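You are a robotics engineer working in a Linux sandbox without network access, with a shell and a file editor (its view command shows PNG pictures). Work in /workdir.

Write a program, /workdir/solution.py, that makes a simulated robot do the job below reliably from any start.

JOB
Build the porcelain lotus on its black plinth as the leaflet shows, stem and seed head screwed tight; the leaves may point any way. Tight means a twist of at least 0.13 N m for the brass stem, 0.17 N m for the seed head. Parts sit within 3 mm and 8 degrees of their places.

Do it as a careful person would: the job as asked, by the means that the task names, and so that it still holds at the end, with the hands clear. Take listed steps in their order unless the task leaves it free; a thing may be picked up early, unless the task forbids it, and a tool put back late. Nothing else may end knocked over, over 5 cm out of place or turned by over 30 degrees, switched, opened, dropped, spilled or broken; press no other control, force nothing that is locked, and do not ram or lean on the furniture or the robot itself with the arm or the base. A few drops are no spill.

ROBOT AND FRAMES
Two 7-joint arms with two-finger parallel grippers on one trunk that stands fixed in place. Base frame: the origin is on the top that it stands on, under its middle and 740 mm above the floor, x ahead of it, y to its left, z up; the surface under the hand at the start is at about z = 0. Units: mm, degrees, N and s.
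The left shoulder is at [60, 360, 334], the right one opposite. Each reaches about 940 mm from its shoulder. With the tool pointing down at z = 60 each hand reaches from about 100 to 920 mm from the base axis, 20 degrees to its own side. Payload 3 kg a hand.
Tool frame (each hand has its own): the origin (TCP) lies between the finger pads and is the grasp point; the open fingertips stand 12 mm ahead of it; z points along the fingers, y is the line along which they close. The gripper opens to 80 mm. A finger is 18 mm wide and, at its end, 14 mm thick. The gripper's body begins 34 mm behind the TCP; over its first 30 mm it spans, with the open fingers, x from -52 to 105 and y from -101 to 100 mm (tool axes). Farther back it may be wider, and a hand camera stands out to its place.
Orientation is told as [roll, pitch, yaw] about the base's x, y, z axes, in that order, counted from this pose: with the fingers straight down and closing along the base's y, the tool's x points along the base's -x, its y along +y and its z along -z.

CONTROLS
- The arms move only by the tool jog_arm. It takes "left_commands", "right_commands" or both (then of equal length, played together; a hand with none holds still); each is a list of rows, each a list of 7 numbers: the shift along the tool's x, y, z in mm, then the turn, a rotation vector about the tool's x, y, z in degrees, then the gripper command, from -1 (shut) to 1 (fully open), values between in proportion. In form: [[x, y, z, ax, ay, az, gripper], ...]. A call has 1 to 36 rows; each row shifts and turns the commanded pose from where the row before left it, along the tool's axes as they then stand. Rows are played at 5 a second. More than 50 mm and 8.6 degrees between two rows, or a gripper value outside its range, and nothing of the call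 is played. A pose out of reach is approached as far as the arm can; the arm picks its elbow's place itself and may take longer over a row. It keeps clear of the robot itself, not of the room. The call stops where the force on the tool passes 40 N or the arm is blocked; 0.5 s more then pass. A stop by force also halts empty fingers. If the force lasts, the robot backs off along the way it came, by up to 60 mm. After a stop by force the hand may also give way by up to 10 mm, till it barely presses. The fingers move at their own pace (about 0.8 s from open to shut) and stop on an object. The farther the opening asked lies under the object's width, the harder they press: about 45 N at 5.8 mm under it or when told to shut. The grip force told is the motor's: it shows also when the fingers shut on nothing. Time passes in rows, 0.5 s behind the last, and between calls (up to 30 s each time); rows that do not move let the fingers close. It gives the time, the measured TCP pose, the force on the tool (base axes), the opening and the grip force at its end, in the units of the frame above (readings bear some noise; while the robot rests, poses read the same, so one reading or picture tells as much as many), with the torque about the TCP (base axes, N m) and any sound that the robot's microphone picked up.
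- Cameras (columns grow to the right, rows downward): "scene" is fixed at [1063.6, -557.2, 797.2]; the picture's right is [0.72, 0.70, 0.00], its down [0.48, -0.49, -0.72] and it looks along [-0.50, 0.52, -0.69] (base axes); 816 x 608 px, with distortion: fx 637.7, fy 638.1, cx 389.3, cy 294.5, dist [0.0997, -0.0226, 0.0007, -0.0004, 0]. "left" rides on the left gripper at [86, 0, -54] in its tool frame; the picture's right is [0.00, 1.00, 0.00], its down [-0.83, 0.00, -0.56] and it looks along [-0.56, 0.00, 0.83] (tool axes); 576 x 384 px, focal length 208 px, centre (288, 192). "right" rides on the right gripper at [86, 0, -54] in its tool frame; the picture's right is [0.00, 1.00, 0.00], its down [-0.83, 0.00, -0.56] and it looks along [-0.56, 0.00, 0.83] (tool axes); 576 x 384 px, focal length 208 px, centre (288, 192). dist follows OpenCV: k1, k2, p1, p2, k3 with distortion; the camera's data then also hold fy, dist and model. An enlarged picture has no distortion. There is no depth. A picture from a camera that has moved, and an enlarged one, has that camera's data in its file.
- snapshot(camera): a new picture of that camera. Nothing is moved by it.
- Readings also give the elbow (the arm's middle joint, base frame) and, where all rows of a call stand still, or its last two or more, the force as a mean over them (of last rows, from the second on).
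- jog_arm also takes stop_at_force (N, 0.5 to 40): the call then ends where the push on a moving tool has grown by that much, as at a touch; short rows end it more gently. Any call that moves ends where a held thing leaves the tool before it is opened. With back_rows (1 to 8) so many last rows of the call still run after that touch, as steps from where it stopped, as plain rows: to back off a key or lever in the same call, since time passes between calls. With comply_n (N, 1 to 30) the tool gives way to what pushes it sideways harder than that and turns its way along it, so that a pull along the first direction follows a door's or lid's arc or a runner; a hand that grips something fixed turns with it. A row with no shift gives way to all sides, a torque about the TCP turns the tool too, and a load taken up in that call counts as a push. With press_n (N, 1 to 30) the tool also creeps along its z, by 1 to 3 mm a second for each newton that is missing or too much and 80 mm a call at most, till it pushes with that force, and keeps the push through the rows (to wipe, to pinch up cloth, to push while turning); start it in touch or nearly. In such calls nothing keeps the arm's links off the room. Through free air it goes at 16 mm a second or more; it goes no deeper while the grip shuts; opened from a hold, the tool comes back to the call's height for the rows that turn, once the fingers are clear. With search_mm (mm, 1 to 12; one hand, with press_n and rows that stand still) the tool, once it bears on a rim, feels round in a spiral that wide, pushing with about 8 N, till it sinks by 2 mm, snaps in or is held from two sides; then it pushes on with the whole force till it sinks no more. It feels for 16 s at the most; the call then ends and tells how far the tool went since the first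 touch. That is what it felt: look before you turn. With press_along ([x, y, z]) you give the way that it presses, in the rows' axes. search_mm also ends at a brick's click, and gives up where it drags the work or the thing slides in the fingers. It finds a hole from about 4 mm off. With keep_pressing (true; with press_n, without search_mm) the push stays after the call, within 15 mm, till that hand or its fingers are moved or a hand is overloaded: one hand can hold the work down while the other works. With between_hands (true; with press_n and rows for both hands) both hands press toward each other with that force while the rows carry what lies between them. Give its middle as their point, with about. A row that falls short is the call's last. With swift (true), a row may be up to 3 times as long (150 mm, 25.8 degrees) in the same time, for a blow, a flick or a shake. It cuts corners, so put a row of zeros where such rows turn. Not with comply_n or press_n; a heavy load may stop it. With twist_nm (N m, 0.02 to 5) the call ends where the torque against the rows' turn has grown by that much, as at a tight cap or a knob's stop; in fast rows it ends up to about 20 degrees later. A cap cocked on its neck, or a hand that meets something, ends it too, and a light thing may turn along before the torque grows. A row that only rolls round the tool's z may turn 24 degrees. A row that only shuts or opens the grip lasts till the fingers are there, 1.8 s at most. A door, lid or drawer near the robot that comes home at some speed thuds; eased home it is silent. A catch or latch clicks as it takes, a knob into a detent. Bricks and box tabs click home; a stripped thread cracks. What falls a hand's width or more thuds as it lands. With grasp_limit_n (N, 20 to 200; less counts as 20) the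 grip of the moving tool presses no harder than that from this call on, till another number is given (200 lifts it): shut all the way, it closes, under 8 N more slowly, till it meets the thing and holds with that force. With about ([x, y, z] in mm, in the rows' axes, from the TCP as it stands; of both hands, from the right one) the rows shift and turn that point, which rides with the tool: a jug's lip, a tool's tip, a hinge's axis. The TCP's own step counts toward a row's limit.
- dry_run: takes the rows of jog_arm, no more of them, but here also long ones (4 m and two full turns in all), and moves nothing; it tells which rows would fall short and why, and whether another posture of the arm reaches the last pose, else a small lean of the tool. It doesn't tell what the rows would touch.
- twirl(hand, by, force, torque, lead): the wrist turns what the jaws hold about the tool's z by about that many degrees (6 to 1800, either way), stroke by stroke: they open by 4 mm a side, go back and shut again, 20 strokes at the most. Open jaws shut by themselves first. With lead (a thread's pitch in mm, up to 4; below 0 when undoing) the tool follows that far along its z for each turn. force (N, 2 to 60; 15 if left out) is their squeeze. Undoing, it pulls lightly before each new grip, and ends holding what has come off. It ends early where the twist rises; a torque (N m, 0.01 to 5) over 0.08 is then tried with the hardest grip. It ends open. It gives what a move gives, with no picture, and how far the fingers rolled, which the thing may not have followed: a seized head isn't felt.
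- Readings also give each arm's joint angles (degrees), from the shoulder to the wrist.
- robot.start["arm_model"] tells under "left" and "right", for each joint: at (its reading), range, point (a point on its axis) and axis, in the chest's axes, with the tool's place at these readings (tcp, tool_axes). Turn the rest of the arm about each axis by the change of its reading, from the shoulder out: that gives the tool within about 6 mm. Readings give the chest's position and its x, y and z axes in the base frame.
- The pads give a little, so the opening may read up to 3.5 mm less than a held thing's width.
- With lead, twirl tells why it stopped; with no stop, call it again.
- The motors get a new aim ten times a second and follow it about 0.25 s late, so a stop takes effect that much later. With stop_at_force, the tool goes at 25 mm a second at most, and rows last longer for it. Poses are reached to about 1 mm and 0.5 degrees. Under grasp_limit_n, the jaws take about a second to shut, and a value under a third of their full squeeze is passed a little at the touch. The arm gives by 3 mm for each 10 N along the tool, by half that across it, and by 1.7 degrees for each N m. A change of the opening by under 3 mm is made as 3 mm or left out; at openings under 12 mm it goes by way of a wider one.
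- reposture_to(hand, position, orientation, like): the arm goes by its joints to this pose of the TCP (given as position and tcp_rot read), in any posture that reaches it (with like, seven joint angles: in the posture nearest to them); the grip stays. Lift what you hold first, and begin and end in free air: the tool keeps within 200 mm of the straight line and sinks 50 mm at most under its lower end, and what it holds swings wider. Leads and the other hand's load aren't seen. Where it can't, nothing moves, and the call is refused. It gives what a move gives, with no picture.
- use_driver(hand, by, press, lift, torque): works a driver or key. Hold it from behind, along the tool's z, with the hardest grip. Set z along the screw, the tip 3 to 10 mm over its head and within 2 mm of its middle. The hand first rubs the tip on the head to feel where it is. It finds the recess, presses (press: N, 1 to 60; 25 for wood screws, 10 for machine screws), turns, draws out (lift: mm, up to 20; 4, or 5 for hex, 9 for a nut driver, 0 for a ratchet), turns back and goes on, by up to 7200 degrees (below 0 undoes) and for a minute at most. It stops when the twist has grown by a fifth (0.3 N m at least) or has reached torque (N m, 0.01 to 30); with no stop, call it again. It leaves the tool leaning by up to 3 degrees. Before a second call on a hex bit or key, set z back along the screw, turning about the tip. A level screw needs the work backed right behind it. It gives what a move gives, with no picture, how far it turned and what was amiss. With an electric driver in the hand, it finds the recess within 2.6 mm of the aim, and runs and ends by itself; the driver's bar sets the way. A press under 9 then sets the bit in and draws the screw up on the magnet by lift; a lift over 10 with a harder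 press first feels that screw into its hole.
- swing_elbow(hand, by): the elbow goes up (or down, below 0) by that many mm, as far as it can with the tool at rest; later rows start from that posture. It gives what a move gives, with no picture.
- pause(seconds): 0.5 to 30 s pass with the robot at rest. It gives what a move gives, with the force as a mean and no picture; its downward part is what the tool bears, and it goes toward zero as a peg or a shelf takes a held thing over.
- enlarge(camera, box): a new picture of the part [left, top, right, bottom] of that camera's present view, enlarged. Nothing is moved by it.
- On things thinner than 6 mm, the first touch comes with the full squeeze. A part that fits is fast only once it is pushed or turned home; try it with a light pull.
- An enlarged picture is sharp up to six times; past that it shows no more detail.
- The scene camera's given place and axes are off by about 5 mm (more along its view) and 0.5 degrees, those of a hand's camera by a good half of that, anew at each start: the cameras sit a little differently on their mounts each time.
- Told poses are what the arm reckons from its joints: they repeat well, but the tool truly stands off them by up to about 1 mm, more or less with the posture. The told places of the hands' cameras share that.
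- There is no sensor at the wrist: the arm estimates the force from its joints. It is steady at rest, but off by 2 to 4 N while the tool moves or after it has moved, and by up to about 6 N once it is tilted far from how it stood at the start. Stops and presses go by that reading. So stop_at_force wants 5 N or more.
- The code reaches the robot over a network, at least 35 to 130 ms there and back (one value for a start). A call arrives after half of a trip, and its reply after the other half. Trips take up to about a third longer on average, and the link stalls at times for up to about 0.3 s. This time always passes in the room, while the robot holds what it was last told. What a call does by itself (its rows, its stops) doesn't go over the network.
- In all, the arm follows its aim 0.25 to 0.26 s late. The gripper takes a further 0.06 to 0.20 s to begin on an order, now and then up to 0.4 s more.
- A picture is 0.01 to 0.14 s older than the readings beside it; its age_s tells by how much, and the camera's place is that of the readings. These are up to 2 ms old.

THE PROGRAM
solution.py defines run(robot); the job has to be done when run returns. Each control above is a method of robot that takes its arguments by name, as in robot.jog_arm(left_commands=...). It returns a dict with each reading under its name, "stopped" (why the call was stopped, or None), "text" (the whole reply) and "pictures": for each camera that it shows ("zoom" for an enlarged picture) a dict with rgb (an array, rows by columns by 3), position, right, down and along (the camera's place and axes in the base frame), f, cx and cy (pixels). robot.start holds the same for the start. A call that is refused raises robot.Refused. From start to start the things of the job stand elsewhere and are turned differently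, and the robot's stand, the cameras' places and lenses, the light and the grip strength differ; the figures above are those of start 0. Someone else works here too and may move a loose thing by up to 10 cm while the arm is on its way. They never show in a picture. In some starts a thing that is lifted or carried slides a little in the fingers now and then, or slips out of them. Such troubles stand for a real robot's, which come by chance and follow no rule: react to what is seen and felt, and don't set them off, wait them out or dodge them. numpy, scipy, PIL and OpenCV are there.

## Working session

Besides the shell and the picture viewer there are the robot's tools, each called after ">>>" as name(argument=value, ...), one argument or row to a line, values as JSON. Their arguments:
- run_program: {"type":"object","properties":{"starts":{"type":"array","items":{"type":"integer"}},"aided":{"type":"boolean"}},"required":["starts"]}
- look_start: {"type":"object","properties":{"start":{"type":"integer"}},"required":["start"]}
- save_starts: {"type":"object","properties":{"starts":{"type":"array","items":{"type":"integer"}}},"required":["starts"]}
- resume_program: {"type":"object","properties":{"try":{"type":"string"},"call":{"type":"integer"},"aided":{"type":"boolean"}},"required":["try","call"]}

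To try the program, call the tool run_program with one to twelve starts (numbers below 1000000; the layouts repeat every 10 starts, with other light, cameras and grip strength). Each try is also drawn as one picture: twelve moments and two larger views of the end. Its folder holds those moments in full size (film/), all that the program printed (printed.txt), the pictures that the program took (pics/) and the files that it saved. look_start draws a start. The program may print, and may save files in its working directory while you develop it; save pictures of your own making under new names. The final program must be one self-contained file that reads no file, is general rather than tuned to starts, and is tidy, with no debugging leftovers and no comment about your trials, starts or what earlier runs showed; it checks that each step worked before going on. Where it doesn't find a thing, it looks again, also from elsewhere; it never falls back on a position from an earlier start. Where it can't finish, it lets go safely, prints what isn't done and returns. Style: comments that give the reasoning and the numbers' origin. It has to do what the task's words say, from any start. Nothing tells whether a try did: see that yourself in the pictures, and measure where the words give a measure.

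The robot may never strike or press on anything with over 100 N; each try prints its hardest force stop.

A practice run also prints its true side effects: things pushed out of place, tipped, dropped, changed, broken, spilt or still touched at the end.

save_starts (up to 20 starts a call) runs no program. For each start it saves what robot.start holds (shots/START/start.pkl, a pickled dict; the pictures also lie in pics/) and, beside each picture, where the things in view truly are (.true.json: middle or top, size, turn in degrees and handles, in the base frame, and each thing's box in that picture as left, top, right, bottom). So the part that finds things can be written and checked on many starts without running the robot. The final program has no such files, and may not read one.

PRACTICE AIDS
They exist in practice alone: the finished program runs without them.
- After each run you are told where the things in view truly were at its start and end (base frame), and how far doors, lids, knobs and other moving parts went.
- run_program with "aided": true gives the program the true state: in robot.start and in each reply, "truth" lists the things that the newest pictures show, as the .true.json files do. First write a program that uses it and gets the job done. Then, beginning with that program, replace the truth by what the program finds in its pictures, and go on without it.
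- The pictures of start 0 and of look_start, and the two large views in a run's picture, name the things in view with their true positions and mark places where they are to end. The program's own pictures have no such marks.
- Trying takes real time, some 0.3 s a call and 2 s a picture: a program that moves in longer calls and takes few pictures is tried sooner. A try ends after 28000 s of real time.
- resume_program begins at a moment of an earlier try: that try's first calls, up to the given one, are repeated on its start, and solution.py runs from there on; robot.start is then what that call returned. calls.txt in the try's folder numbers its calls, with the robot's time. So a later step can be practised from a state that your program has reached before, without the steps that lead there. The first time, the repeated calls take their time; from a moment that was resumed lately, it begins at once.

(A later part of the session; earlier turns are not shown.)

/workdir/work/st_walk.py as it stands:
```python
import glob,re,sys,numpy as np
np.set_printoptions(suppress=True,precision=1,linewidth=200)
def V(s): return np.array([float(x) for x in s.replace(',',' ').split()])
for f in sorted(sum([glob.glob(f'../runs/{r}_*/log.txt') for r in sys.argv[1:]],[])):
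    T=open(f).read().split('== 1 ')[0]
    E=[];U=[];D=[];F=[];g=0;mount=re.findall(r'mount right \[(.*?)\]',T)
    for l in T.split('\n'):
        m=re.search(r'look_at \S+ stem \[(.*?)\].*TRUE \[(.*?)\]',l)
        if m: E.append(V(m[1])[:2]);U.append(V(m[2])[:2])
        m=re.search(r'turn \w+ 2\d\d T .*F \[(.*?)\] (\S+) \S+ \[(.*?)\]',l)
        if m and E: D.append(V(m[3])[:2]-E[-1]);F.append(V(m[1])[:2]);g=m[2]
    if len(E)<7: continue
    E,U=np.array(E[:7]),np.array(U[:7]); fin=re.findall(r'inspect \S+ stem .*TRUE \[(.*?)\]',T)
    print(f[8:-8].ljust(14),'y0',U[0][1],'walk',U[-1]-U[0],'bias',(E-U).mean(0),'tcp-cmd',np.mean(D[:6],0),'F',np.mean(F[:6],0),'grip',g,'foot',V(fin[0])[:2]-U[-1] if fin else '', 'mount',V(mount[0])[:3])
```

```bash
cd /workdir/work; cat src/parts.py
```

```text
# ---------------------------------------------------------------- the parts
# Sizes are in mm, measured on the parts. A part's origin is the middle of its underside, z runs
# along its bore, and x points to a petal's tip or to the leaf's blade.

def hub(height):
    """An 18 mm hub with a 9 mm bore; both edges lie 1 mm down, under their chamfers."""
    return np.vstack([circle(4.5, height - 1), circle(9.15, height - 1, side=1)])


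def barrel(height):
    """A hub that stands free, so that its whole outside shows."""
    underside = [circle(9.15, 1, cap=-1, side=1), circle(4.5, 1, cap=-1)]
    return np.vstack([hub(height), *underside, flanks(9.15, 1, height - 1, 6)])


def petals(count, radius, height, inward, downward, breadth=1.0):
    """The rim from each tip toward the next notch; it falls inward and downward as a parabola."""
    s = np.linspace(0, 1, 9)
    r, z = radius - inward[0] * s - inward[1] * s ** 2, height - downward[0] * s - downward[1] * s ** 2
    angles = [(k + way * breadth * s / 2) * 2 * np.pi / count for k in range(count) for way in (1, -1)]
    return np.vstack([curve(np.column_stack([r * np.cos(a), r * np.sin(a), z]))[1:-1] for a in angles])


def blade(middle, radius):
    stalk = [line([10, y, 7], [middle - radius, y, 7], 5) for y in (-2.5, 2.5)]
    return np.vstack([circle(radius, 11.3, count=40, x=middle), *stalk])


def block(half, height):
    """Top edges (1 mm down, as they are rounded) and foot edges of a square block."""
    return np.vstack([line(half * (heading(a) - heading(a + 90)) + z * UP,
                           half * (heading(a) + heading(a + 90)) + z * UP, 14, cap * UP, heading(a))
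                      for a in (0, 90, 180, 270) for z, cap in ((height - 1, 1), (0.5, -1))])


def threaded_end(top, length):
    """An M8 end: its flat, the taper under it, and the thread down to where it stops."""
    return np.vstack([circle(3.3, top, count=16), circle(4.0, top - 2.5, count=16),
                      flanks(4.15, top - length + 2, top - 3, 4), circle(4.2, top - length, cap=-1, side=1, count=16)])


@dataclass(eq=False)
class Kind:
    name: str
    colour: tuple       # log(red / green), log(blue / green), log(green), less those of the table
    size: float         # radius of its patch of colour, seen from above
    reach: float        # how far it extends from its axis
    top: float          # its height
    shape: np.ndarray
    height: float = 0   # what it adds to the stack
    period: float = 0   # the turn that repeats its outline; 0 if it is round

    @property
    def rim(self):
        """A ring's shape without its hub."""
        return self.shape[len(hub(0)):]


STEM_LENGTH, PLINTH_TOP, STUD_TOP = 181.0, 30.0, 41.0
FOOT = np.vstack([circle(12, 16, side=1), circle(11.7, 0.5, cap=-1, side=1), flanks(12, 0, 16, 3)])
TIP = np.vstack([threaded_end(STEM_LENGTH, 13.5), flanks(4.1, 135, STEM_LENGTH - 13, 8)])
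STUD = threaded_end(STUD_TOP, STUD_TOP - PLINTH_TOP)
POD = np.vstack([circle(13.4, 26, side=1, count=32), circle(13.2, 13, cap=-1, side=1), flanks(13.2, 13, 25, 4),
                 circle(7.6, 0, cap=-1, side=1, count=16), circle(4.2, 0, cap=-1, count=12)])
HUB_TOP = np.vstack([hub(1.3), circle(5.8, 1.3), circle(8, 1.3)])      # in the hand it shows 1.3 mm too high
SEEDS = np.vstack([circle(2.1, 26.9, count=8, x=x, y=y)
                   for x, y, _ in [0 * UP] + [7.85 * heading(k * 360 / 7) for k in range(7)]])

PLINTH = Kind('plinth', (-0.16, 0.25, -0.73), 55, 78, STUD_TOP, block(55, PLINTH_TOP), period=90)
STEM = Kind('stem', (0.2, -0.45, -0.7), 12, 12, STEM_LENGTH, np.vstack([FOOT, flanks(4.1, 20, 135, 16), TIP]), 16)
ROD = Kind('stem', STEM.colour, 12, 12, STEM_LENGTH, np.vstack([FOOT, flanks(4.1, 20, 165, 16)]), 16)
BEAD = Kind('bead', (-0.40, -0.15, -0.40), 9, 9, 18, barrel(18), 18)
LARGE_LEAF = Kind('large leaf', (-0.67, -0.04, -0.40), 38, 102, 14, np.vstack([hub(14), blade(64.3, 38.1)]), 14, 360)
SMALL_LEAF = Kind('small leaf', (-0.67, -0.04, -0.40), 27, 80, 14, np.vstack([hub(14), blade(53.2, 27.1)]), 14, 360)
LEAF_HUB = Kind("leaf's hub", LARGE_LEAF.colour, 9, 9, 14, barrel(14), 14)
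SEPALS = Kind('sepal ring', (-0.32, -0.32, -0.16), 32, 36, 12,
              np.vstack([hub(12), petals(5, 35.7, 9.5, (2.6, 2.3), (0.4, 2.3), 0.62)]), 12, 72)
WIDEST = Kind('widest ring', (-0.09, 0.20, 0.06), 56, 62, 43,
              np.vstack([hub(15), petals(8, 61.7, 42.8, (5.5, 4.1), (12.8, 9.6))]), 15, 45)
WIDE = Kind('wide ring', (0.06, 0.24, -0.12), 47, 52, 39,
            np.vstack([hub(15), petals(8, 51.9, 38.6, (4.6, 3.2), (12.2, 8.7))]), 15, 45)
NARROW = Kind('narrow ring', (0.30, 0.35, -0.56), 38, 41, 32,
              np.vstack([hub(15), petals(7, 40.8, 31.6, (3.6, 1.8), (9.3, 7.4))]), 15, 360 / 7)
SMALLEST = Kind('smallest ring', (0.62, 0.52, -1.17), 27, 29, 24,
                np.vstack([hub(15), petals(6, 28.9, 23.8, (2.5, 0.4), (6.3, 5.4))]), 15, 60)
SEED_HEAD = Kind('seed head', (-0.02, -0.66, 0.03), 13, 14, 26, np.vstack([POD, SEEDS]), 26, 360 / 7)
LEAVES, RINGS = (LARGE_LEAF, SMALL_LEAF), (WIDEST, WIDE, NARROW, SMALLEST)
BOWLS = RINGS[:3]       # wide enough for the fingers to reach the hub
KINDS = (PLINTH, STEM, BEAD, *LEAVES, SEPALS, *RINGS, SEED_HEAD)
# The ways a part can rest: its tilt, and the height of its origin over what it rests on.
RESTS = {kind: [(0, 0)] for kind in KINDS} | {
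    STEM: [(0, 0), (92.6, 12)], BEAD: [(0, 0), (90, 9)],
    SEED_HEAD: [(0, 0), (71, 7.2), (90, 13.4), (180, 27), (45, 5.4), (107, 20.4)]}      # the last two lean on a board

WOODS = [(0, 0, 0), (0.06, 0.04, -0.5), (0.08, 0.0, -1.1), (0.22, -0.14, -0.35)]    # table, board, shade, floor
PALETTE = WOODS + sorted({kind.colour for kind in KINDS})
BOARD = 10.0                                                                         # the boards' thickness
# How high a thing of each colour may stand; the thin stem is left out.
TOPS = np.float32([0, BOARD, 0, 0] + [BOARD + max(k.top * (k is not STEM) for k in KINDS if k.colour == colour)
                                      for colour in PALETTE[len(WOODS):]])
GREENS = [PALETTE.index(kind.colour) for kind in (BEAD, LARGE_LEAF, SEPALS)]


@dataclass
class Part:
    kind: Kind
    place: np.ndarray
    axes: np.ndarray

    @property
    def tilt(self):
        return np.degrees(np.arccos(np.clip(self.axes[2, 2], -1, 1)))

    @property
    def yaw(self):
        a = self.axes
        return np.degrees(np.arctan2(a[1, 0] - a[0, 1], a[0, 0] + a[1, 1]))

    @property
    def points(self):
        return self.place + self.kind.shape[:, :3] @ self.axes.T

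    def at(self, z):
        return self.place + z * self.axes[:, 2]

    def reversed(self):
        """End for end, which to a bead is all the same."""
        return Part(self.kind, self.at(self.kind.top), self.axes @ turn([1, 0, 0], 180))

    def moved(self, p, R):
        return Part(self.kind, p + R @ self.place, R @ self.axes)

    def seen_from(self, p, R):
        return self.moved(-R.T @ p, R.T)

    def score(self, views):
        return scores(self.kind.shape, views, self.place[None], self.axes[None], 0.3)[0]


# ---------------------------------------------------------------- finding them

LEVEL, FLAT = np.eye(3)[None], np.eye(3)[:2]      # the one upright pose; the two level directions
SURE = 0.36                                       # a part that is there scores 0.45 to 0.9, a wrong guess about 0.25


def grid(*axes):
    return np.stack(np.meshgrid(*axes, indexing='ij'), -1).reshape(-1, len(axes)).astype(float)


def steps(limit, step):
    return np.arange(-limit, limit + step / 2, step)


def log_colour(rgb):
    red, green, blue = np.moveaxis(np.log(rgb + 4), -1, 0)
    return np.stack([red - green, blue - green, green], -1)


def table_colour(view):
    """The bare table is the brighter half of what lies in front of the robot. Colours are told
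    against it, which takes out the light's strength and the camera's cast."""
    pixels = view.project(grid(np.arange(330, 690, 8), steps(550, 8), [0]))
    colours = log_colour(view.sample(view.rgb, pixels[view.inside(pixels) & (pixels[:, 1] < FINGER_ROW)]))
    return np.median(colours[colours[:, 2] > np.percentile(colours[:, 2], 55)], axis=0)


def classify(colours):
    """Index of the nearest colour of the palette; brightness counts little, as shade changes it."""
    weights = np.float32([1, 1, 0.25])
    palette = np.float32(PALETTE) * weights
    return ((palette ** 2).sum(1) - 2 * (colours * weights) @ palette.T).argmin(-1)


def share(mask, inner, outer):
    """How much of the ring between these radii (mm) is filled, on a map of 2 mm cells."""
    r = np.hypot(*np.meshgrid(*[steps(2 * int(outer / 2), 2)] * 2))
    kernel = np.float32((r >= inner) & (r <= outer))
    return cv2.filter2D(np.float32(mask), -1, kernel / kernel.sum())


FINGER_ROW = 244        # the open fingers begin below this row of a hand camera's whole picture


class Survey:
    """A whole picture, sorted by colour: where parts may lie, and what is in a hand's way."""

    def __init__(self, view):
        self.view, self.table = view, table_colour(view)
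        self.labels = np.uint8(classify(log_colour(view.rgb) - self.table))
        self.labels[FINGER_ROW:] = 0
        self.leaflet, self.edges = self.blank_leaflet(), []
        xs, ys = np.arange(120, 720, 2), view.eye[1] + steps(420, 2)
        ys = ys[abs(ys) < 585]      # the table ends at about x = 712 and y = 600
        self.cells = grid(xs, ys, [20]).reshape(len(xs), len(ys), 3)        # at a part's mid height

    def blank_leaflet(self):
        """The leaflet is the long white patch that runs out of the picture's top. Its drawings
        would pass for parts, so it is blanked. Gives points of its foot."""
        white = cv2.morphologyEx(np.uint8(self.labels == PALETTE.index(WIDEST.colour)), cv2.MORPH_CLOSE, np.ones((3, 3)))
        for outline in cv2.findContours(white, cv2.RETR_EXTERNAL, cv2.CHAIN_APPROX_SIMPLE)[0]:
            rim = self.view.onto(outline[:, 0], 0)
            if outline[:, 0, 1].min() == 0 and np.ptp(rim[:, 1]) > 190:
                cv2.fillConvexPoly(self.labels, cv2.convexHull(outline), 0)
                return rim[rim[:, 0] > rim[:, 0].max() - 40]

    def look_up(self, image, points):
        return cv2.remap(image, np.float32(self.view.project(points)), None, cv2.INTER_NEAREST)

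    def spots(self, kind):
        """Merit and place of where such a part may be: a disc of its size full of its colour,
        with little of that colour around it."""
        if kind is STEM:
            return self.rods()
        own = np.float32(self.labels == PALETTE.index(kind.colour))
        like = np.float32(np.isin(self.labels, GREENS)) if kind is BEAD else own
        merit = (share(self.look_up((own + like) / 2, self.cells), 0, kind.size)
                 - share(self.look_up(like, self.cells), kind.size + 4, 1.2 * kind.size + 8))
        return [(merit[at], self.cells[at][None]) for at in self.peaks(merit, max(kind.size, 16))]

    def rods(self):
        """Merit and ends of thin brass lines as long as the stem, upright or lying."""
        own = np.float32(self.labels == PALETTE.index(STEM.colour))
        lines = [(70 * UP, UP)] + [(-8 * UP, heading(a)) for a in range(0, 180, 6)]        # middle, direction
        filled = [np.mean([self.look_up(own, self.cells + middle + t * way) for t in steps(84, 21)], axis=0)
                  for middle, way in lines]
        merits = np.array([share(line, 0, 2) - share(line, 12, 16) for line in filled])
        merits[0] *= 1.3        # seen from aside, an upright line also passes for a lying one
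        found = []
        for at in self.peaks(merits.max(0), 60):
            middle, way = lines[merits[:, at[0], at[1]].argmax()]
            found.append((merits.max(0)[at], self.cells[at] + middle + np.outer([-90, 90], way)))
        return found

    def peaks(self, merit, apart):
        merit, found = merit.copy(), []
        while merit.max() > 0.25 and len(found) < 5:
            found.append(np.unravel_index(merit.argmax(), merit.shape))
            merit[np.linalg.norm(self.cells - self.cells[found[-1]], axis=-1) < apart] = 0
        return found

    def note_edges(self, views, part):
        """A board may have the table's colour, but enlarged views show its straight edges."""
        middle, turns = part.at(part.kind.height / 2) * [1, 1, 0], spins(360, 3)
        places = (middle + np.arange(11, 33.0)[:, None, None] * turns[:, :, 0]).reshape(-1, 3)
        turns = np.tile(turns, (22, 1, 1))
        merits = scores(line([0, -30, BOARD], [0, 30, BOARD], 24), views, places, turns, 1)
        self.edges = [(places[i], turns[i, :, 0]) for i in np.argsort(-merits)[:6] if merits[i] > 0.45]      # grain: 0.4

    def from_leaflet(self, points):
        """How far these points are from the leaflet, which leans back at 55 degrees."""
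        if self.leaflet is None:
            return np.full(points.shape[:-1], np.inf)
        before = (points - self.leaflet[:, 0].max() * np.eye(3)[0]) @ turn([0, 1, 0], 55) @ UP
        beside = np.maximum(self.leaflet[:, 1].min() - points[..., 1], points[..., 1] - self.leaflet[:, 1].max())
        return np.where(np.minimum(before, beside) > 0, np.hypot(before, beside), np.maximum(before, beside))

    def crowding(self, points, target):
        """For each row of points, how deep they reach into things other than the target. A point
        can be inside a thing only if it shows on its patch of colour and lies under its top."""
        tops = cv2.medianBlur(TOPS[self.labels], 3)
        outline = self.view.project(np.vstack([target.points, target.points * [1, 1, 0] + BOARD * UP]))
        own = cv2.fillConvexPoly(np.zeros_like(self.labels), cv2.convexHull(np.int32(outline)), 1)
        tops[cv2.dilate(own, np.ones((5, 5))) > 0] = 0
        depth = sum(weight * np.maximum(self.look_up(cv2.dilate(tops, np.ones((size, size))), points) - points[..., 2], 0)
                    for size, weight in ((3, 1.0), (11, 0.1)))      # touching counts more than coming close
        depth += np.maximum(14 - self.from_leaflet(points), 0)
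        for place, outward in self.edges:
            depth += ((points - place) @ outward > -2) * np.maximum(BOARD + 3 - points[..., 2], 0)
        return depth.sum(-1)


def best_pose(shape, views, places, turns, slack):
    """The best of these poses; places and turns are paired as numpy broadcasts them."""
    places, turns = np.broadcast_arrays(np.asarray(places)[..., None], turns)
    places, turns = places[..., 0].reshape(-1, 3), turns.reshape(-1, 3, 3)
    best = np.concatenate([scores(shape, views, places[i:i + 2000], turns[i:i + 2000], slack)
                           for i in range(0, len(places), 2000)]).argmax()
    return places[best], turns[best]


def leanings(limit, step):
    """Rotations that lean the z axis every way, by up to `limit` degrees."""
    leans = grid(steps(limit, step), steps(limit, step), [0])
    return turn(leans[np.linalg.norm(leans, axis=1) <= limit + 1], 1)


def spins(period, step):
    return turn(grid([0], [0], np.arange(0, max(period, 1), step)), 1)


def dark_spots(view, near, within):
    """Pixels that may be a hub's bore: much darker than the ring around them."""
    scale, grey = view.pixels_per_mm(near), view.even.sum(2)
    depth = cv2.GaussianBlur(grey, (0, 0), 6 * scale) / (cv2.GaussianBlur(grey, (0, 0), 2 * scale) + 0.15)
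    rows, columns = np.nonzero((depth == cv2.dilate(depth, np.ones((15, 15)))) & (depth > 1.15))
    spots = np.column_stack([columns, rows])[np.argsort(-depth[rows, columns])]
    return spots[np.linalg.norm(spots - view.project(near), axis=1) < within * scale][:4]


def patches(mask, view, near, size):
    """The middles of the patches of about this size and place; larger ones have run together with others."""
    outlines = cv2.findContours(cv2.medianBlur(np.uint8(mask), 7), cv2.RETR_EXTERNAL, cv2.CHAIN_APPROX_SIMPLE)[0]
    radius = size * view.pixels_per_mm(near)
    moments = [cv2.moments(cv2.convexHull(outline)) for outline in outlines]
    middles = [np.array([m['m10'], m['m01']]) / m['m00'] for m in moments if 0.5 < m['m00'] / radius ** 2 < 10]
    return [middle for middle in middles if np.linalg.norm(middle - view.project(near)) < 3.5 * radius]


def patch_middle(kind, views, near, table):
    """The middle of a small part, from its patch of colour in two views. Their told places
    disagree by a millimetre or two, too much for so small a thing, so they are moved to agree."""
    rays = {}
    for view in views:
        labels = classify(log_colour(cv2.blur(view.rgb, (5, 5))) - table)
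        middles = (patches(np.isin(labels, GREENS) & (kind is BEAD), view, near, kind.size)
                   or patches(labels == PALETTE.index(kind.colour), view, near, kind.size))
        if middles:
            ray = view.onto(min(middles, key=lambda m: np.linalg.norm(m - view.project(near))), 0) - view.eye
            rays[view] = np.eye(3) - np.outer(ray, ray) / (ray @ ray)       # takes out what runs along the ray
    middle = np.linalg.solve(sum(rays.values(), 1e-3 * np.eye(3)),
                             sum((across @ view.eye for view, across in rays.items()), 1e-3 * near))
    for view, across in rays.items():
        view.eye[0] += np.clip(across @ (middle - view.eye), -1.5, 1.5)[0] * (kind is BEAD)
    return middle


def first_guesses(kind, views, spot, table):
    """Rough poses of a loose part near this spot."""
    near = spot.mean(0)
    if kind is STEM and np.ptp(spot[:, 2]) > 0:     # upright; the survey tells its distance only to 40 mm
        places = near * [1, 1, 0] + grid(steps(42, 1.5), steps(42, 1.5), [0, BOARD, PLINTH_TOP])
        yield best_pose(kind.shape, views, places, LEVEL, 1)
    elif kind is STEM:
        for foot, tip in (spot, spot[::-1]):
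            axes, turns = righting(UP, tip - foot), righting(UP, tip - foot) @ leanings(12, 3)
            middles = near + grid(steps(6, 3), steps(6, 3), steps(24, 4)) @ axes.T
            yield best_pose(kind.shape[::2], views, middles[:, None] - 90 * turns[:, :, 2], turns, 2)
    elif kind in (BEAD, SEED_HEAD):
        middle = patch_middle(kind, views, near, table) * [1, 1, 0]
        for tilt, lift in RESTS[kind]:
            turns = spins(360 * (tilt % 180 > 0), 7.5) @ turn([0, 1, 0], tilt)
            places = middle + grid(steps(3, 1), steps(3, 1), [lift, BOARD + lift])[:, None]
            place, axes = best_pose(POD if kind is SEED_HEAD else kind.shape, views,
                                    places - 0.55 * kind.top * turns[:, :, 2] * [1, 1, 0], turns, 1)
            yield best_pose(kind.shape, views, place, axes @ spins(kind.period, 5), 1)
    else:
        for pixel in dark_spots(views[0], near, kind.reach - kind.size + 25 + np.ptp(spot[:, 1]) / 2):
            tops = views[0].onto(pixel, near[2] + np.arange(-12.0, 50.0, 2.0))
            top, axes = best_pose(hub(0), views, tops[:, None], leanings(45, 15), 1.5)
            top, axes = refine(hub(0), views, top, axes, np.eye(3), axes.T[:2], (2, 1.5, 1))
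            if scores(hub(0), views, top[None], axes[None], 0.5)[0] > 0.3:
                leans = leanings(27, 9 if kind in LEAVES else 4.5) @ axes
                turns = (leans[:, None] @ spins(kind.period, 3)).reshape(-1, 3, 3)
                yield best_pose(kind.shape[::2], views, top - kind.height * turns[:, :, 2], turns, 2)


def colour_fits(part, view, table):
    """Whether the part has its kind's colour. A leaf's hub and stalk fit either leaf, so its blade
    must be green up to the rim. These hubs look much like beads, so a bead must stand clear of green."""
    def colours(pixels):
        return log_colour(view.sample(view.rgb, pixels)) - table

    def filled(points, labels):
        return np.isin(classify(colours(view.project(points))), labels).mean()

    kind, around = part.kind, np.array([heading(a) for a in range(0, 360, 10)])
    if kind is STEM:
        return filled(np.linspace(part.at(20), part.at(170)), PALETTE.index(kind.colour)) > 0.25    # the rest may gleam
    if kind in LEAVES:
        rim = 0.85 * kind.size * around + [kind.reach - kind.size, 0, 11]
        return filled(part.place + rim @ part.axes.T, GREENS) > 0.6
    pixels = trace(kind.shape, view, part.place[None], part.axes[None])[0][0]
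    middle = view.project(part.at(9)) if kind is BEAD else pixels.mean(0)
    seen = PALETTE[classify(np.median(colours(middle + 0.85 * (pixels - middle)), axis=0))]
    if kind is BEAD:
        return seen in (BEAD.colour, SEPALS.colour) and filled(part.at(9) + 20 * around, GREENS) < 0.4
    return seen == kind.colour or (kind in RINGS and part.score([view]) > 0.62)      # glare may bleach its petals


def fitted(kind, views, place, axes):
    """The part, fitted freely from this rough pose."""
    return Part(kind, *refine(kind.shape, views, place, axes, np.eye(3), axes.T[:3 if kind.period else 2]))


def rested(part, views):
    """The free fit scatters by 3 mm in height and some degrees in tilt. So the part is taken to
    stand or lie flat on the table or on a board, unless that fits clearly worse."""
    kind, axis = part.kind, part.axes[:, 2]
    tilt, lift = min(RESTS[kind], key=lambda rest: abs(rest[0] - part.tilt))
    axes = righting(axis, turn(heading(np.degrees(np.arctan2(axis[1], axis[0])) + 90), tilt) @ UP) @ part.axes
    place = part.at(kind.height) - kind.height * axes[:, 2]
    for z in np.array([0, BOARD, PLINTH_TOP]) + lift:
        if abs(place[2] - z) < 4.5:
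            place[2] = z
    flat = Part(kind, *refine(kind.shape, views, place, axes, FLAT, UP if kind.period or tilt else ()))
    slight = np.linalg.norm(axes[:, 2] - part.axes[:, 2]) * max(kind.reach, kind.top) < 3.5
    return flat if slight or flat.score(views) > part.score(views) - 0.05 else part


def recognise(kind, views, spot, table):
    """Score and pose of such a part near this spot, from two enlarged views."""
    parts = [rested(fitted(kind, views, *guess), views) for guess in first_guesses(kind, views, spot, table)]
    found = [(part.score(views), part) for part in parts if colour_fits(part, views[0], table)]
    return max(found, key=lambda pair: pair[0], default=(0, None))


def from_near_by(view, part):
    """The part in a close, slanting view. Only this tells for sure which way a bead lies."""
    kind, lying = part.kind, part.tilt > 60
    open_to_doubt = lying and kind is BEAD
    turns = spins(360 * open_to_doubt, 7.5) @ part.axes @ spins(kind.period * lying, 4)
    middle = part.at(kind.top / 2)
    lifts = [0, 9 - middle[2], BOARD + 9 - middle[2]] if open_to_doubt else [0]        # on the table or on a board
    middles = middle + grid(steps(4, 1), steps(4, 1), np.unique(np.round(lifts, 1)))
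    guess = best_pose(kind.shape, [view], middles[:, None] - kind.top / 2 * turns[:, :, 2], turns, 1)
    return Part(kind, *refine(kind.shape, [view], *guess, FLAT, UP if kind.period or lying else ()))


def rings_from_above(view, kinds, top):
    """The rings of a stack whose hubs end about at `top`, lowest first. Of the lower ones only the
    tips show, so each is looked for right under the one above it."""
    rings = []
    for kind in reversed(kinds):
        spread = steps(0 if rings else 6, 1.5)
        places = top - kind.height * UP + grid(spread, spread, [0])[:, None]
        guess = best_pose(kind.rim, [view], places, spins(kind.period, 2), 1.2)
        top, axes = refine(kind.rim, [view], *guess, FLAT, UP)
        if not rings and scores(kind.rim, [view], top[None], axes[None], 0.3)[0] < SURE:
            break
        rings.insert(0, Part(kind, top, axes))
    return rings


def part_in_hand(view, was, R):
    """Score and pose of a held part, which may have slid along the pads, swung about the line
    between them, or turned. A ring's petals are modelled only to 2 mm, so they tell just its turn.
    Its hub alone gives no distance, but it lies in the pads' groove and can only slide down."""
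    kind, up = was.kind, was.axes[:, 2]
    if kind in BOWLS and up @ R[:, 0] < -0.2:       # it leans away from the camera, and the near petal hides its hub
        places = was.place + np.outer(np.arange(-7, 3), up)
        guess = best_pose(kind.rim, [view], places[:, None], was.axes @ spins(kind.period, 2), 1.5)
        place, axes = refine(kind.rim, [view], *guess, up, up)
        return scores(kind.rim, [view], place[None], axes[None], 0.3)[0], Part(kind, place, axes)
    core = HUB_TOP if kind in (SEPALS, *RINGS) else kind.shape - kind.height * np.eye(13)[2]      # origin at the top
    ways = np.array([up] if kind in (SEPALS, *BOWLS) else [up, np.cross(R[:, 1], up)])
    tops = was.at(kind.height) + grid(np.arange(-9, 3.5, 0.75), steps(4.5, 0.75))[:, :len(ways)] @ ways
    fits = []
    for swings, doubt in ((steps(0, 1), 0), (steps(20, 5), 0.08)):       # swung far, a round top looks the same again
        turns = turn(np.outer(swings, R[:, 1]), 1) @ was.axes
        top, axes = best_pose(core, [view], np.unique(tops, axis=0)[:, None], turns, 0.7)
        top, axes = refine(core, [view], top, axes, ways, R[:, 1], (1, 1, 0.6, 0.6, 0.4))
        fits.append((scores(core, [view], top[None], axes[None], 0.3)[0] - doubt, top - kind.height * axes[:, 2], axes))
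    score, place, axes = max(fits, key=lambda fit: fit[0])
    if kind.period:
        place, axes = best_pose(kind.shape, [view], place, axes @ spins(kind.period, 2), 1.5)
        place, axes = refine(kind.shape, [view], place, axes, (), axes[:, 2])
    return score, Part(kind, place, axes)


def stem_in_hand(view, was, p, R):
    """The held stem. Along the fingers it lies in the pads' groove; across them it may lie anywhere.
    The camera tells its slide only to 3 mm, so a smaller change than twice that is not believed."""
    length, swings = (p - was.place) @ was.axes[:, 2], turn(np.outer(steps(8, 0.4), R[:, 1]), 1) @ was.axes
    across = abs(was.axes[:, 2] @ R[:, 2]) < 0.5
    pivot = was.at(length) if across else p
    places = pivot - (length + np.arange(-9, 33.0))[:, None, None] * swings[:, :, 2]
    slid = np.linalg.norm(best_pose(STEM.shape[::2], [view], places, swings, 1.2)[0] - pivot)
    length = slid if abs(slid - length) > 6 else length
    shape = STEM.shape - length * np.eye(13)[2]         # with its origin between the pads
    pivots = pivot + np.outer(steps(4 * across, 1), R[:, 2])[:, None]
    guess = best_pose(shape, [view], pivots, swings, 1)
    pivot, axes = refine(shape, [view], *guess, R[:, 2] if across else (), was.axes.T[:2])
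    stem = Part(STEM, pivot - length * axes[:, 2], axes)
    return stem.score([view]), stem
```

```bash
cd /workdir/work; python3 st_walk.py 031 032 033 035 2>&1 | cut -c1-170
```

```text
031_start130   y0 -10.0 walk [0. 0.] bias [ 0.7 -0.8] tcp-cmd [0.1 0.1] F [ 0.  -1.5] grip 32.9 foot [0. 0.] mount [-1.5  2.1 -2.3]
031_start131   y0 -10.0 walk [0. 0.] bias [-0.7 -1. ] tcp-cmd [1.1 0.4] F [2.5 4.8] grip 32.8 foot [ 0. -1.] mount [ 1.7  1.2 -1.7]
031_start132   y0 40.0 walk [0. 0.] bias [ 0.  -0.3] tcp-cmd [0.1 0.2] F [0.4 1.5] grip 32.1 foot [0. 0.] mount [-0.8  0.3 -4.8]
031_start133   y0 -10.0 walk [0. 0.] bias [ 0.7 -1.1] tcp-cmd [0.1 0.3] F [-0.1  0.9] grip 30.9 foot [-1.  0.] mount [3.7 0.5 3.5]
031_start134   y0 -10.0 walk [0. 0.] bias [-0.5 -0.8] tcp-cmd [ 0.5 -0.2] F [ 2.  -1.2] grip 29.5 foot [0. 0.] mount [-0.5  3.8 -3.2]
031_start135   y0 -10.0 walk [0. 0.] bias [-1.1 -0.3] tcp-cmd [ 1.5 -0. ] F [4.3 2.9] grip 29.2 foot [ 0. -1.] mount [-1.3  1.6 -1.7]
031_start136   y0 40.0 walk [0. 0.] bias [-1.4  0.5] tcp-cmd [1.5 0.1] F [4.  1.7] grip 24.1 foot [-1.  0.] mount [-3.4  1.  -2.4]
031_start139   y0 -10.0 walk [0. 0.] bias [ 0.3 -0.5] tcp-cmd [0.  0.2] F [-1.3  0.3] grip 31.3 foot [0. 0.] mount [ 0.8 -1.7 -2.1]
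031_start4025  y0 -10.0 walk [ 0. -1.] bias [ 0.6 -0.3] tcp-cmd [0.3 0.1] F [3.  1.4] grip 34.8 foot [0. 0.] mount [ 0.9  0.7 -1.1]
031_start4026  y0 40.0 walk [0. 0.] bias [-0.8 -0.2] tcp-cmd [1.1 0.1] F [1.3 1.4] grip 26.0 foot [0. 0.] mount [ 2.3 -0.6 -2.1]
031_start4027  y0 -10.0 walk [0. 0.] bias [-0.3  0.2] tcp-cmd [ 0.2 -0.2] F [-0.4 -1. ] grip 23.7 foot [0. 0.] mount [-3.2  0.5 -0. ]
031_start4028  y0 -10.0 walk [ 0. -1.] bias [-0.8  0.1] tcp-cmd [0.6 0.2] F [ 2.6 -0.4] grip 33.6 foot [0. 0.] mount [ 3.1  1.4 -0.2]
032_start5002  y0 40.0 walk [0. 0.] bias [0.1 0.6] tcp-cmd [-0.5 -0.2] F [-2.9 -0.3] grip 32.8 foot [0. 0.] mount [-0.1  1.9  0.1]
032_start5005  y0 -10.0 walk [0. 0.] bias [-0.7 -0.2] tcp-cmd [ 0.9 -0.3] F [-0.1 -0.6] grip 31.5 foot [0. 0.] mount [-2.5 -1.4 -3.3]
033_start140   y0 -10.0 walk [0. 0.] bias [0.6 0.3] tcp-cmd [-1.  -0.1] F [-3.3 -2. ] grip 26.7 foot [0. 0.] mount [ 0.8 -0.7 -4.5]
033_start141   y0 -10.0 walk [0. 0.] bias [-0.8 -0.5] tcp-cmd [1.3 0.2] F [4.  1.8] grip 30.9 foot [0. 0.] mount [-0.9  0.4 -3.4]
033_start142   y0 39.0 walk [-1.  0.] bias [-0.  -0.6] tcp-cmd [0.9 0.1] F [1.9 3.5] grip 33.0 foot [ 0. -1.] mount [ 1.1  1.6 -2.6]
033_start143   y0 -10.0 walk [0. 0.] bias [-0.8 -0.2] tcp-cmd [ 1.1 -0.2] F [5.3 2.1] grip 33.2 foot [0. 0.] mount [ 2.1  0.4 -2.8]
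033_start144   y0 -9.0 walk [-1. -1.] bias [-1.   0.1] tcp-cmd [ 0.9 -0.5] F [2.9 0.1] grip 24.0 foot [0. 0.] mount [ 2.  -1.7 -0.6]
033_start145   y0 -10.0 walk [-3. -7.] bias [-0.3 -0.6] tcp-cmd [ 0.1 -0.6] F [ 2.4 -2.4] grip 30.7 foot [ 1. -1.] mount [-1.6  1.4  2.8]
033_start146   y0 41.0 walk [0. 0.] bias [-0.3  1.1] tcp-cmd [ 0.  -0.4] F [ 3.3 -4.8] grip 30.2 foot [0. 0.] mount [-1.6 -1.6  1.8]
033_start147   y0 -10.0 walk [-3. -9.] bias [-0.3 -0.2] tcp-cmd [ 0.1 -1.1] F [ 0.5 -4.8] grip 29.8 foot [ 0. -3.] mount [ 0.7  3.8 -5.8]
033_start148   y0 -10.0 walk [0. 0.] bias [0.6 0.7] tcp-cmd [-0.5 -0.9] F [-2.8 -3. ] grip 24.3 foot [0. 0.] mount [ 1.3 -0.6 -1.1]
033_start149   y0 -10.0 walk [0. 0.] bias [-0.6 -0.6] tcp-cmd [1.1 0.3] F [2.  0.9] grip 35.3 foot [0. 0.] mount [-0.3 -1.7  3.1]
033_start4026  y0 42.0 walk [ 0. -1.] bias [-1.  -0.7] tcp-cmd [ 1.3 -0. ] F [3.1 2.1] grip 25.9 foot [0. 0.] mount [ 2.3 -0.6 -2.2]
033_start4027  y0 -10.0 walk [0. 0.] bias [-0.1  0.2] tcp-cmd [-0.  -0.2] F [ 1.  -0.6] grip 24.6 foot [ -47. -125.] mount [-3.2  0.5 -0. ]
035_start200   y0 -10.0 walk [ 1. -1.] bias [-0.7 -0.3] tcp-cmd [1.2 0. ] F [2.4 1.6] grip 33.3 foot [-1.  0.] mount [0.  2.  0.7]
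035_start7001  y0 -10.0 walk [0. 0.] bias [-1.1 -0.5] tcp-cmd [ 1.6 -0.1] F [6.3 2.1] grip 31.7 foot [-1. -1.] mount [2.  2.2 2.4]
035_start7002  y0 40.0 walk [0. 0.] bias [-0.2 -0.5] tcp-cmd [0.9 0.3] F [0.4 1.6] grip 32.1 foot [0. 0.] mount [ 1.2  0.  -3.8]
035_start7003  y0 -10.0 walk [0. 0.] bias [-0.6  0.2] tcp-cmd [ 0.9 -0.1] F [2.2 0.6] grip 26.2 foot [0. 0.] mount [-2.6  1.  -3.2]
035_start7504  y0 -10.0 walk [0. 0.] bias [-0.7 -0.1] tcp-cmd [ 0.1 -0.1] F [-0.6  0.9] grip 34.4 foot [0. 0.] mount [-0.5  0.2  5.3]
035_start7505  y0 -11.0 walk [0. 0.] bias [0.8 1.9] tcp-cmd [-1.2 -1.1] F [-3.7 -3.8] grip 22.9 foot [0. 0.] mount [ 1.4 -0.1 -4.7]
035_start7506  y0 40.0 walk [  5. -17.] bias [-1.1 -1.8] tcp-cmd [ 3.2 -1.3] F [ 6.7 -0. ] grip 26.8 foot [-6. 21.] mount [-1.3 -0.8  0.2]
035_start7507  y0 -10.0 walk [0. 0.] bias [-0.6 -0. ] tcp-cmd [0.5 0. ] F [ 0.1 -2.1] grip 22.0 foot [0. 0.] mount [ 0.7  3.2 -5.8]
```

```bash
cd /workdir/work; awk '/== 1 /{exit} {print}' ../runs/035_start7506/log.txt | sed -n '/SETBACK/,$p' | cut -c1-200 | head -50
```

```text
[ 146.3] SETBACK in tighten_foot the jaws did not close on the stem's foot
[ 164.3] ALL inspect lotus_plin:21/85/0 brass_stem:121/-162/0
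[ 164.3]   #19 fit_plinth 0.75 plinth [471.93  44.6    0.  ] ax [ 0.   0.  57.3] yaw 84.9 TRUE [469.0, 44.0, 21.0] yaw 85.0 tilt 0
[ 164.3]   #19 fit_plinth 0.75 plinth [471.92  44.57   0.  ] ax [ 0.   0.  57.3] yaw -5.1 TRUE [469.0, 44.0, 21.0] yaw 85.0 tilt 0
[ 164.3]   #19 fit_plinth 0.75 plinth [471.93  44.6    0.  ] ax [ 0.   0.  57.3] yaw 84.9 TRUE [469.0, 44.0, 21.0] yaw 85.0 tilt 0
[ 164.3]   #19 inspect 0.66 stem [471.46  44.6   31.01] ax [ 0.   0.  57.3] yaw 0.0 TRUE [469.0, 44.0, 121.0] yaw -162.0 tilt 0
[ 168.2]   #20 fit_plinth 0.76 plinth [469.03  43.54   0.  ] ax [ 0.   0.  57.3] yaw 85.1 TRUE [469.0, 44.0, 21.0] yaw 85.0 tilt 0
[ 168.2]   #20 fit_plinth 0.76 plinth [469.03  43.54   0.  ] ax [ 0.   0.  57.3] yaw 85.1 TRUE [469.0, 44.0, 21.0] yaw 85.0 tilt 0
[ 168.2]   #20 fit_plinth 0.76 plinth [469.03  43.54   0.  ] ax [ 0.   0.  57.3] yaw 85.1 TRUE [469.0, 44.0, 21.0] yaw 85.0 tilt 0
[ 173.6]    jog hold_plinth left stopped in row 8 (left hand): the force on the tool changed  [] [] [475.4, 74.1, 42.6] [0.2, 0.0, 2.7] 68.0
[ 175.3]   hold left [476.6  74.1  42.6] [0.4, -0.2, 20.4]
[ 185.2]   #21 look_at 0.70 stem [468.67  43.01  31.51] ax [ 0.   0.  57.3] yaw 0.0 TRUE [469.0, 44.0, 121.0] yaw -162.0 tilt 0
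[ 191.8]     turn right 230 T [0.04, 0.0, -0.07] F [1.8, 3.7, 2.2] 27.2 7.9 [470.   43.5 186.8]
[ 195.9]   #22 look_at 0.70 stem [467.81  42.02  30.76] ax [ 0.   0.  57.3] yaw 0.0 TRUE [469.0, 43.0, 121.0] yaw -162.0 tilt 0
[ 202.7]     turn right 230 T [0.02, 0.2, -0.04] F [3.0, 3.5, 0.7] 26.8 7.9 [469.   43.1 186. ]
[ 206.6]   #23 look_at 0.70 stem [467.8   41.92  30.  ] ax [ 0.   0.  57.3] yaw 0.0 TRUE [469.0, 43.0, 121.0] yaw -162.0 tilt 0
[ 226.8]    jog swivel right stopped in row 13 (left hand): the force on the tool passed  [] [] [469.3, 32.3, 47.0] [1.1, 0.0, -0.9] 22.7
[ 226.8]     turn right 24 T [-0.04, 0.02, 0.08] F [1.1, 0.0, -0.9] 26.9 22.7 [469.3  32.3  47. ]
[ 238.2]    jog swivel right stopped in row 14 (right hand): the held thing left the tool [] [] [479.2, 26.9, 45.9] [0.0, -6.1, -0.8] 0.0
[ 238.2]     turn right 24 T [0.12, -0.01, -0.75] F [0.0, -6.1, -0.8] 20.7 0.0 [479.2  26.9  45.9]
[ 247.7]    jog swivel right stopped in row 14 (left hand): the force on the tool passed  [] [] [475.1, 35.6, 47.8] [4.3, 1.1, 2.0] 0.0
[ 247.7]     turn right 24 T [-0.16, -0.21, 0.1] F [4.3, 1.1, 2.0] 20.8 0.0 [475.1  35.6  47.8]
[ 264.6] ALL inspect lotus_plin:21/119/0 brass_stem:121/-65/0
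[ 264.6]   #24 fit_plinth 0.69 plinth [457.03  52.09   0.  ] ax [ 0.   0.  57.3] yaw 28.8 TRUE [454.0, 52.0, 21.0] yaw 119.0 tilt 0
[ 264.6]   #24 fit_plinth 0.10 plinth [473.59  43.93   0.  ] ax [ 0.   0.  57.3] yaw 83.7 TRUE [454.0, 52.0, 21.0] yaw 119.0 tilt 0
[ 264.6]   #24 fit_plinth 0.69 plinth [457.03  52.09   0.  ] ax [ 0.   0.  57.3] yaw 28.8 TRUE [454.0, 52.0, 21.0] yaw 119.0 tilt 0
[ 264.6]   #24 inspect 0.71 stem [456.46  52.09  31.27] ax [ 0.   0.  57.3] yaw 0.0 TRUE [454.0, 52.0, 121.0] yaw -65.0 tilt 0
```

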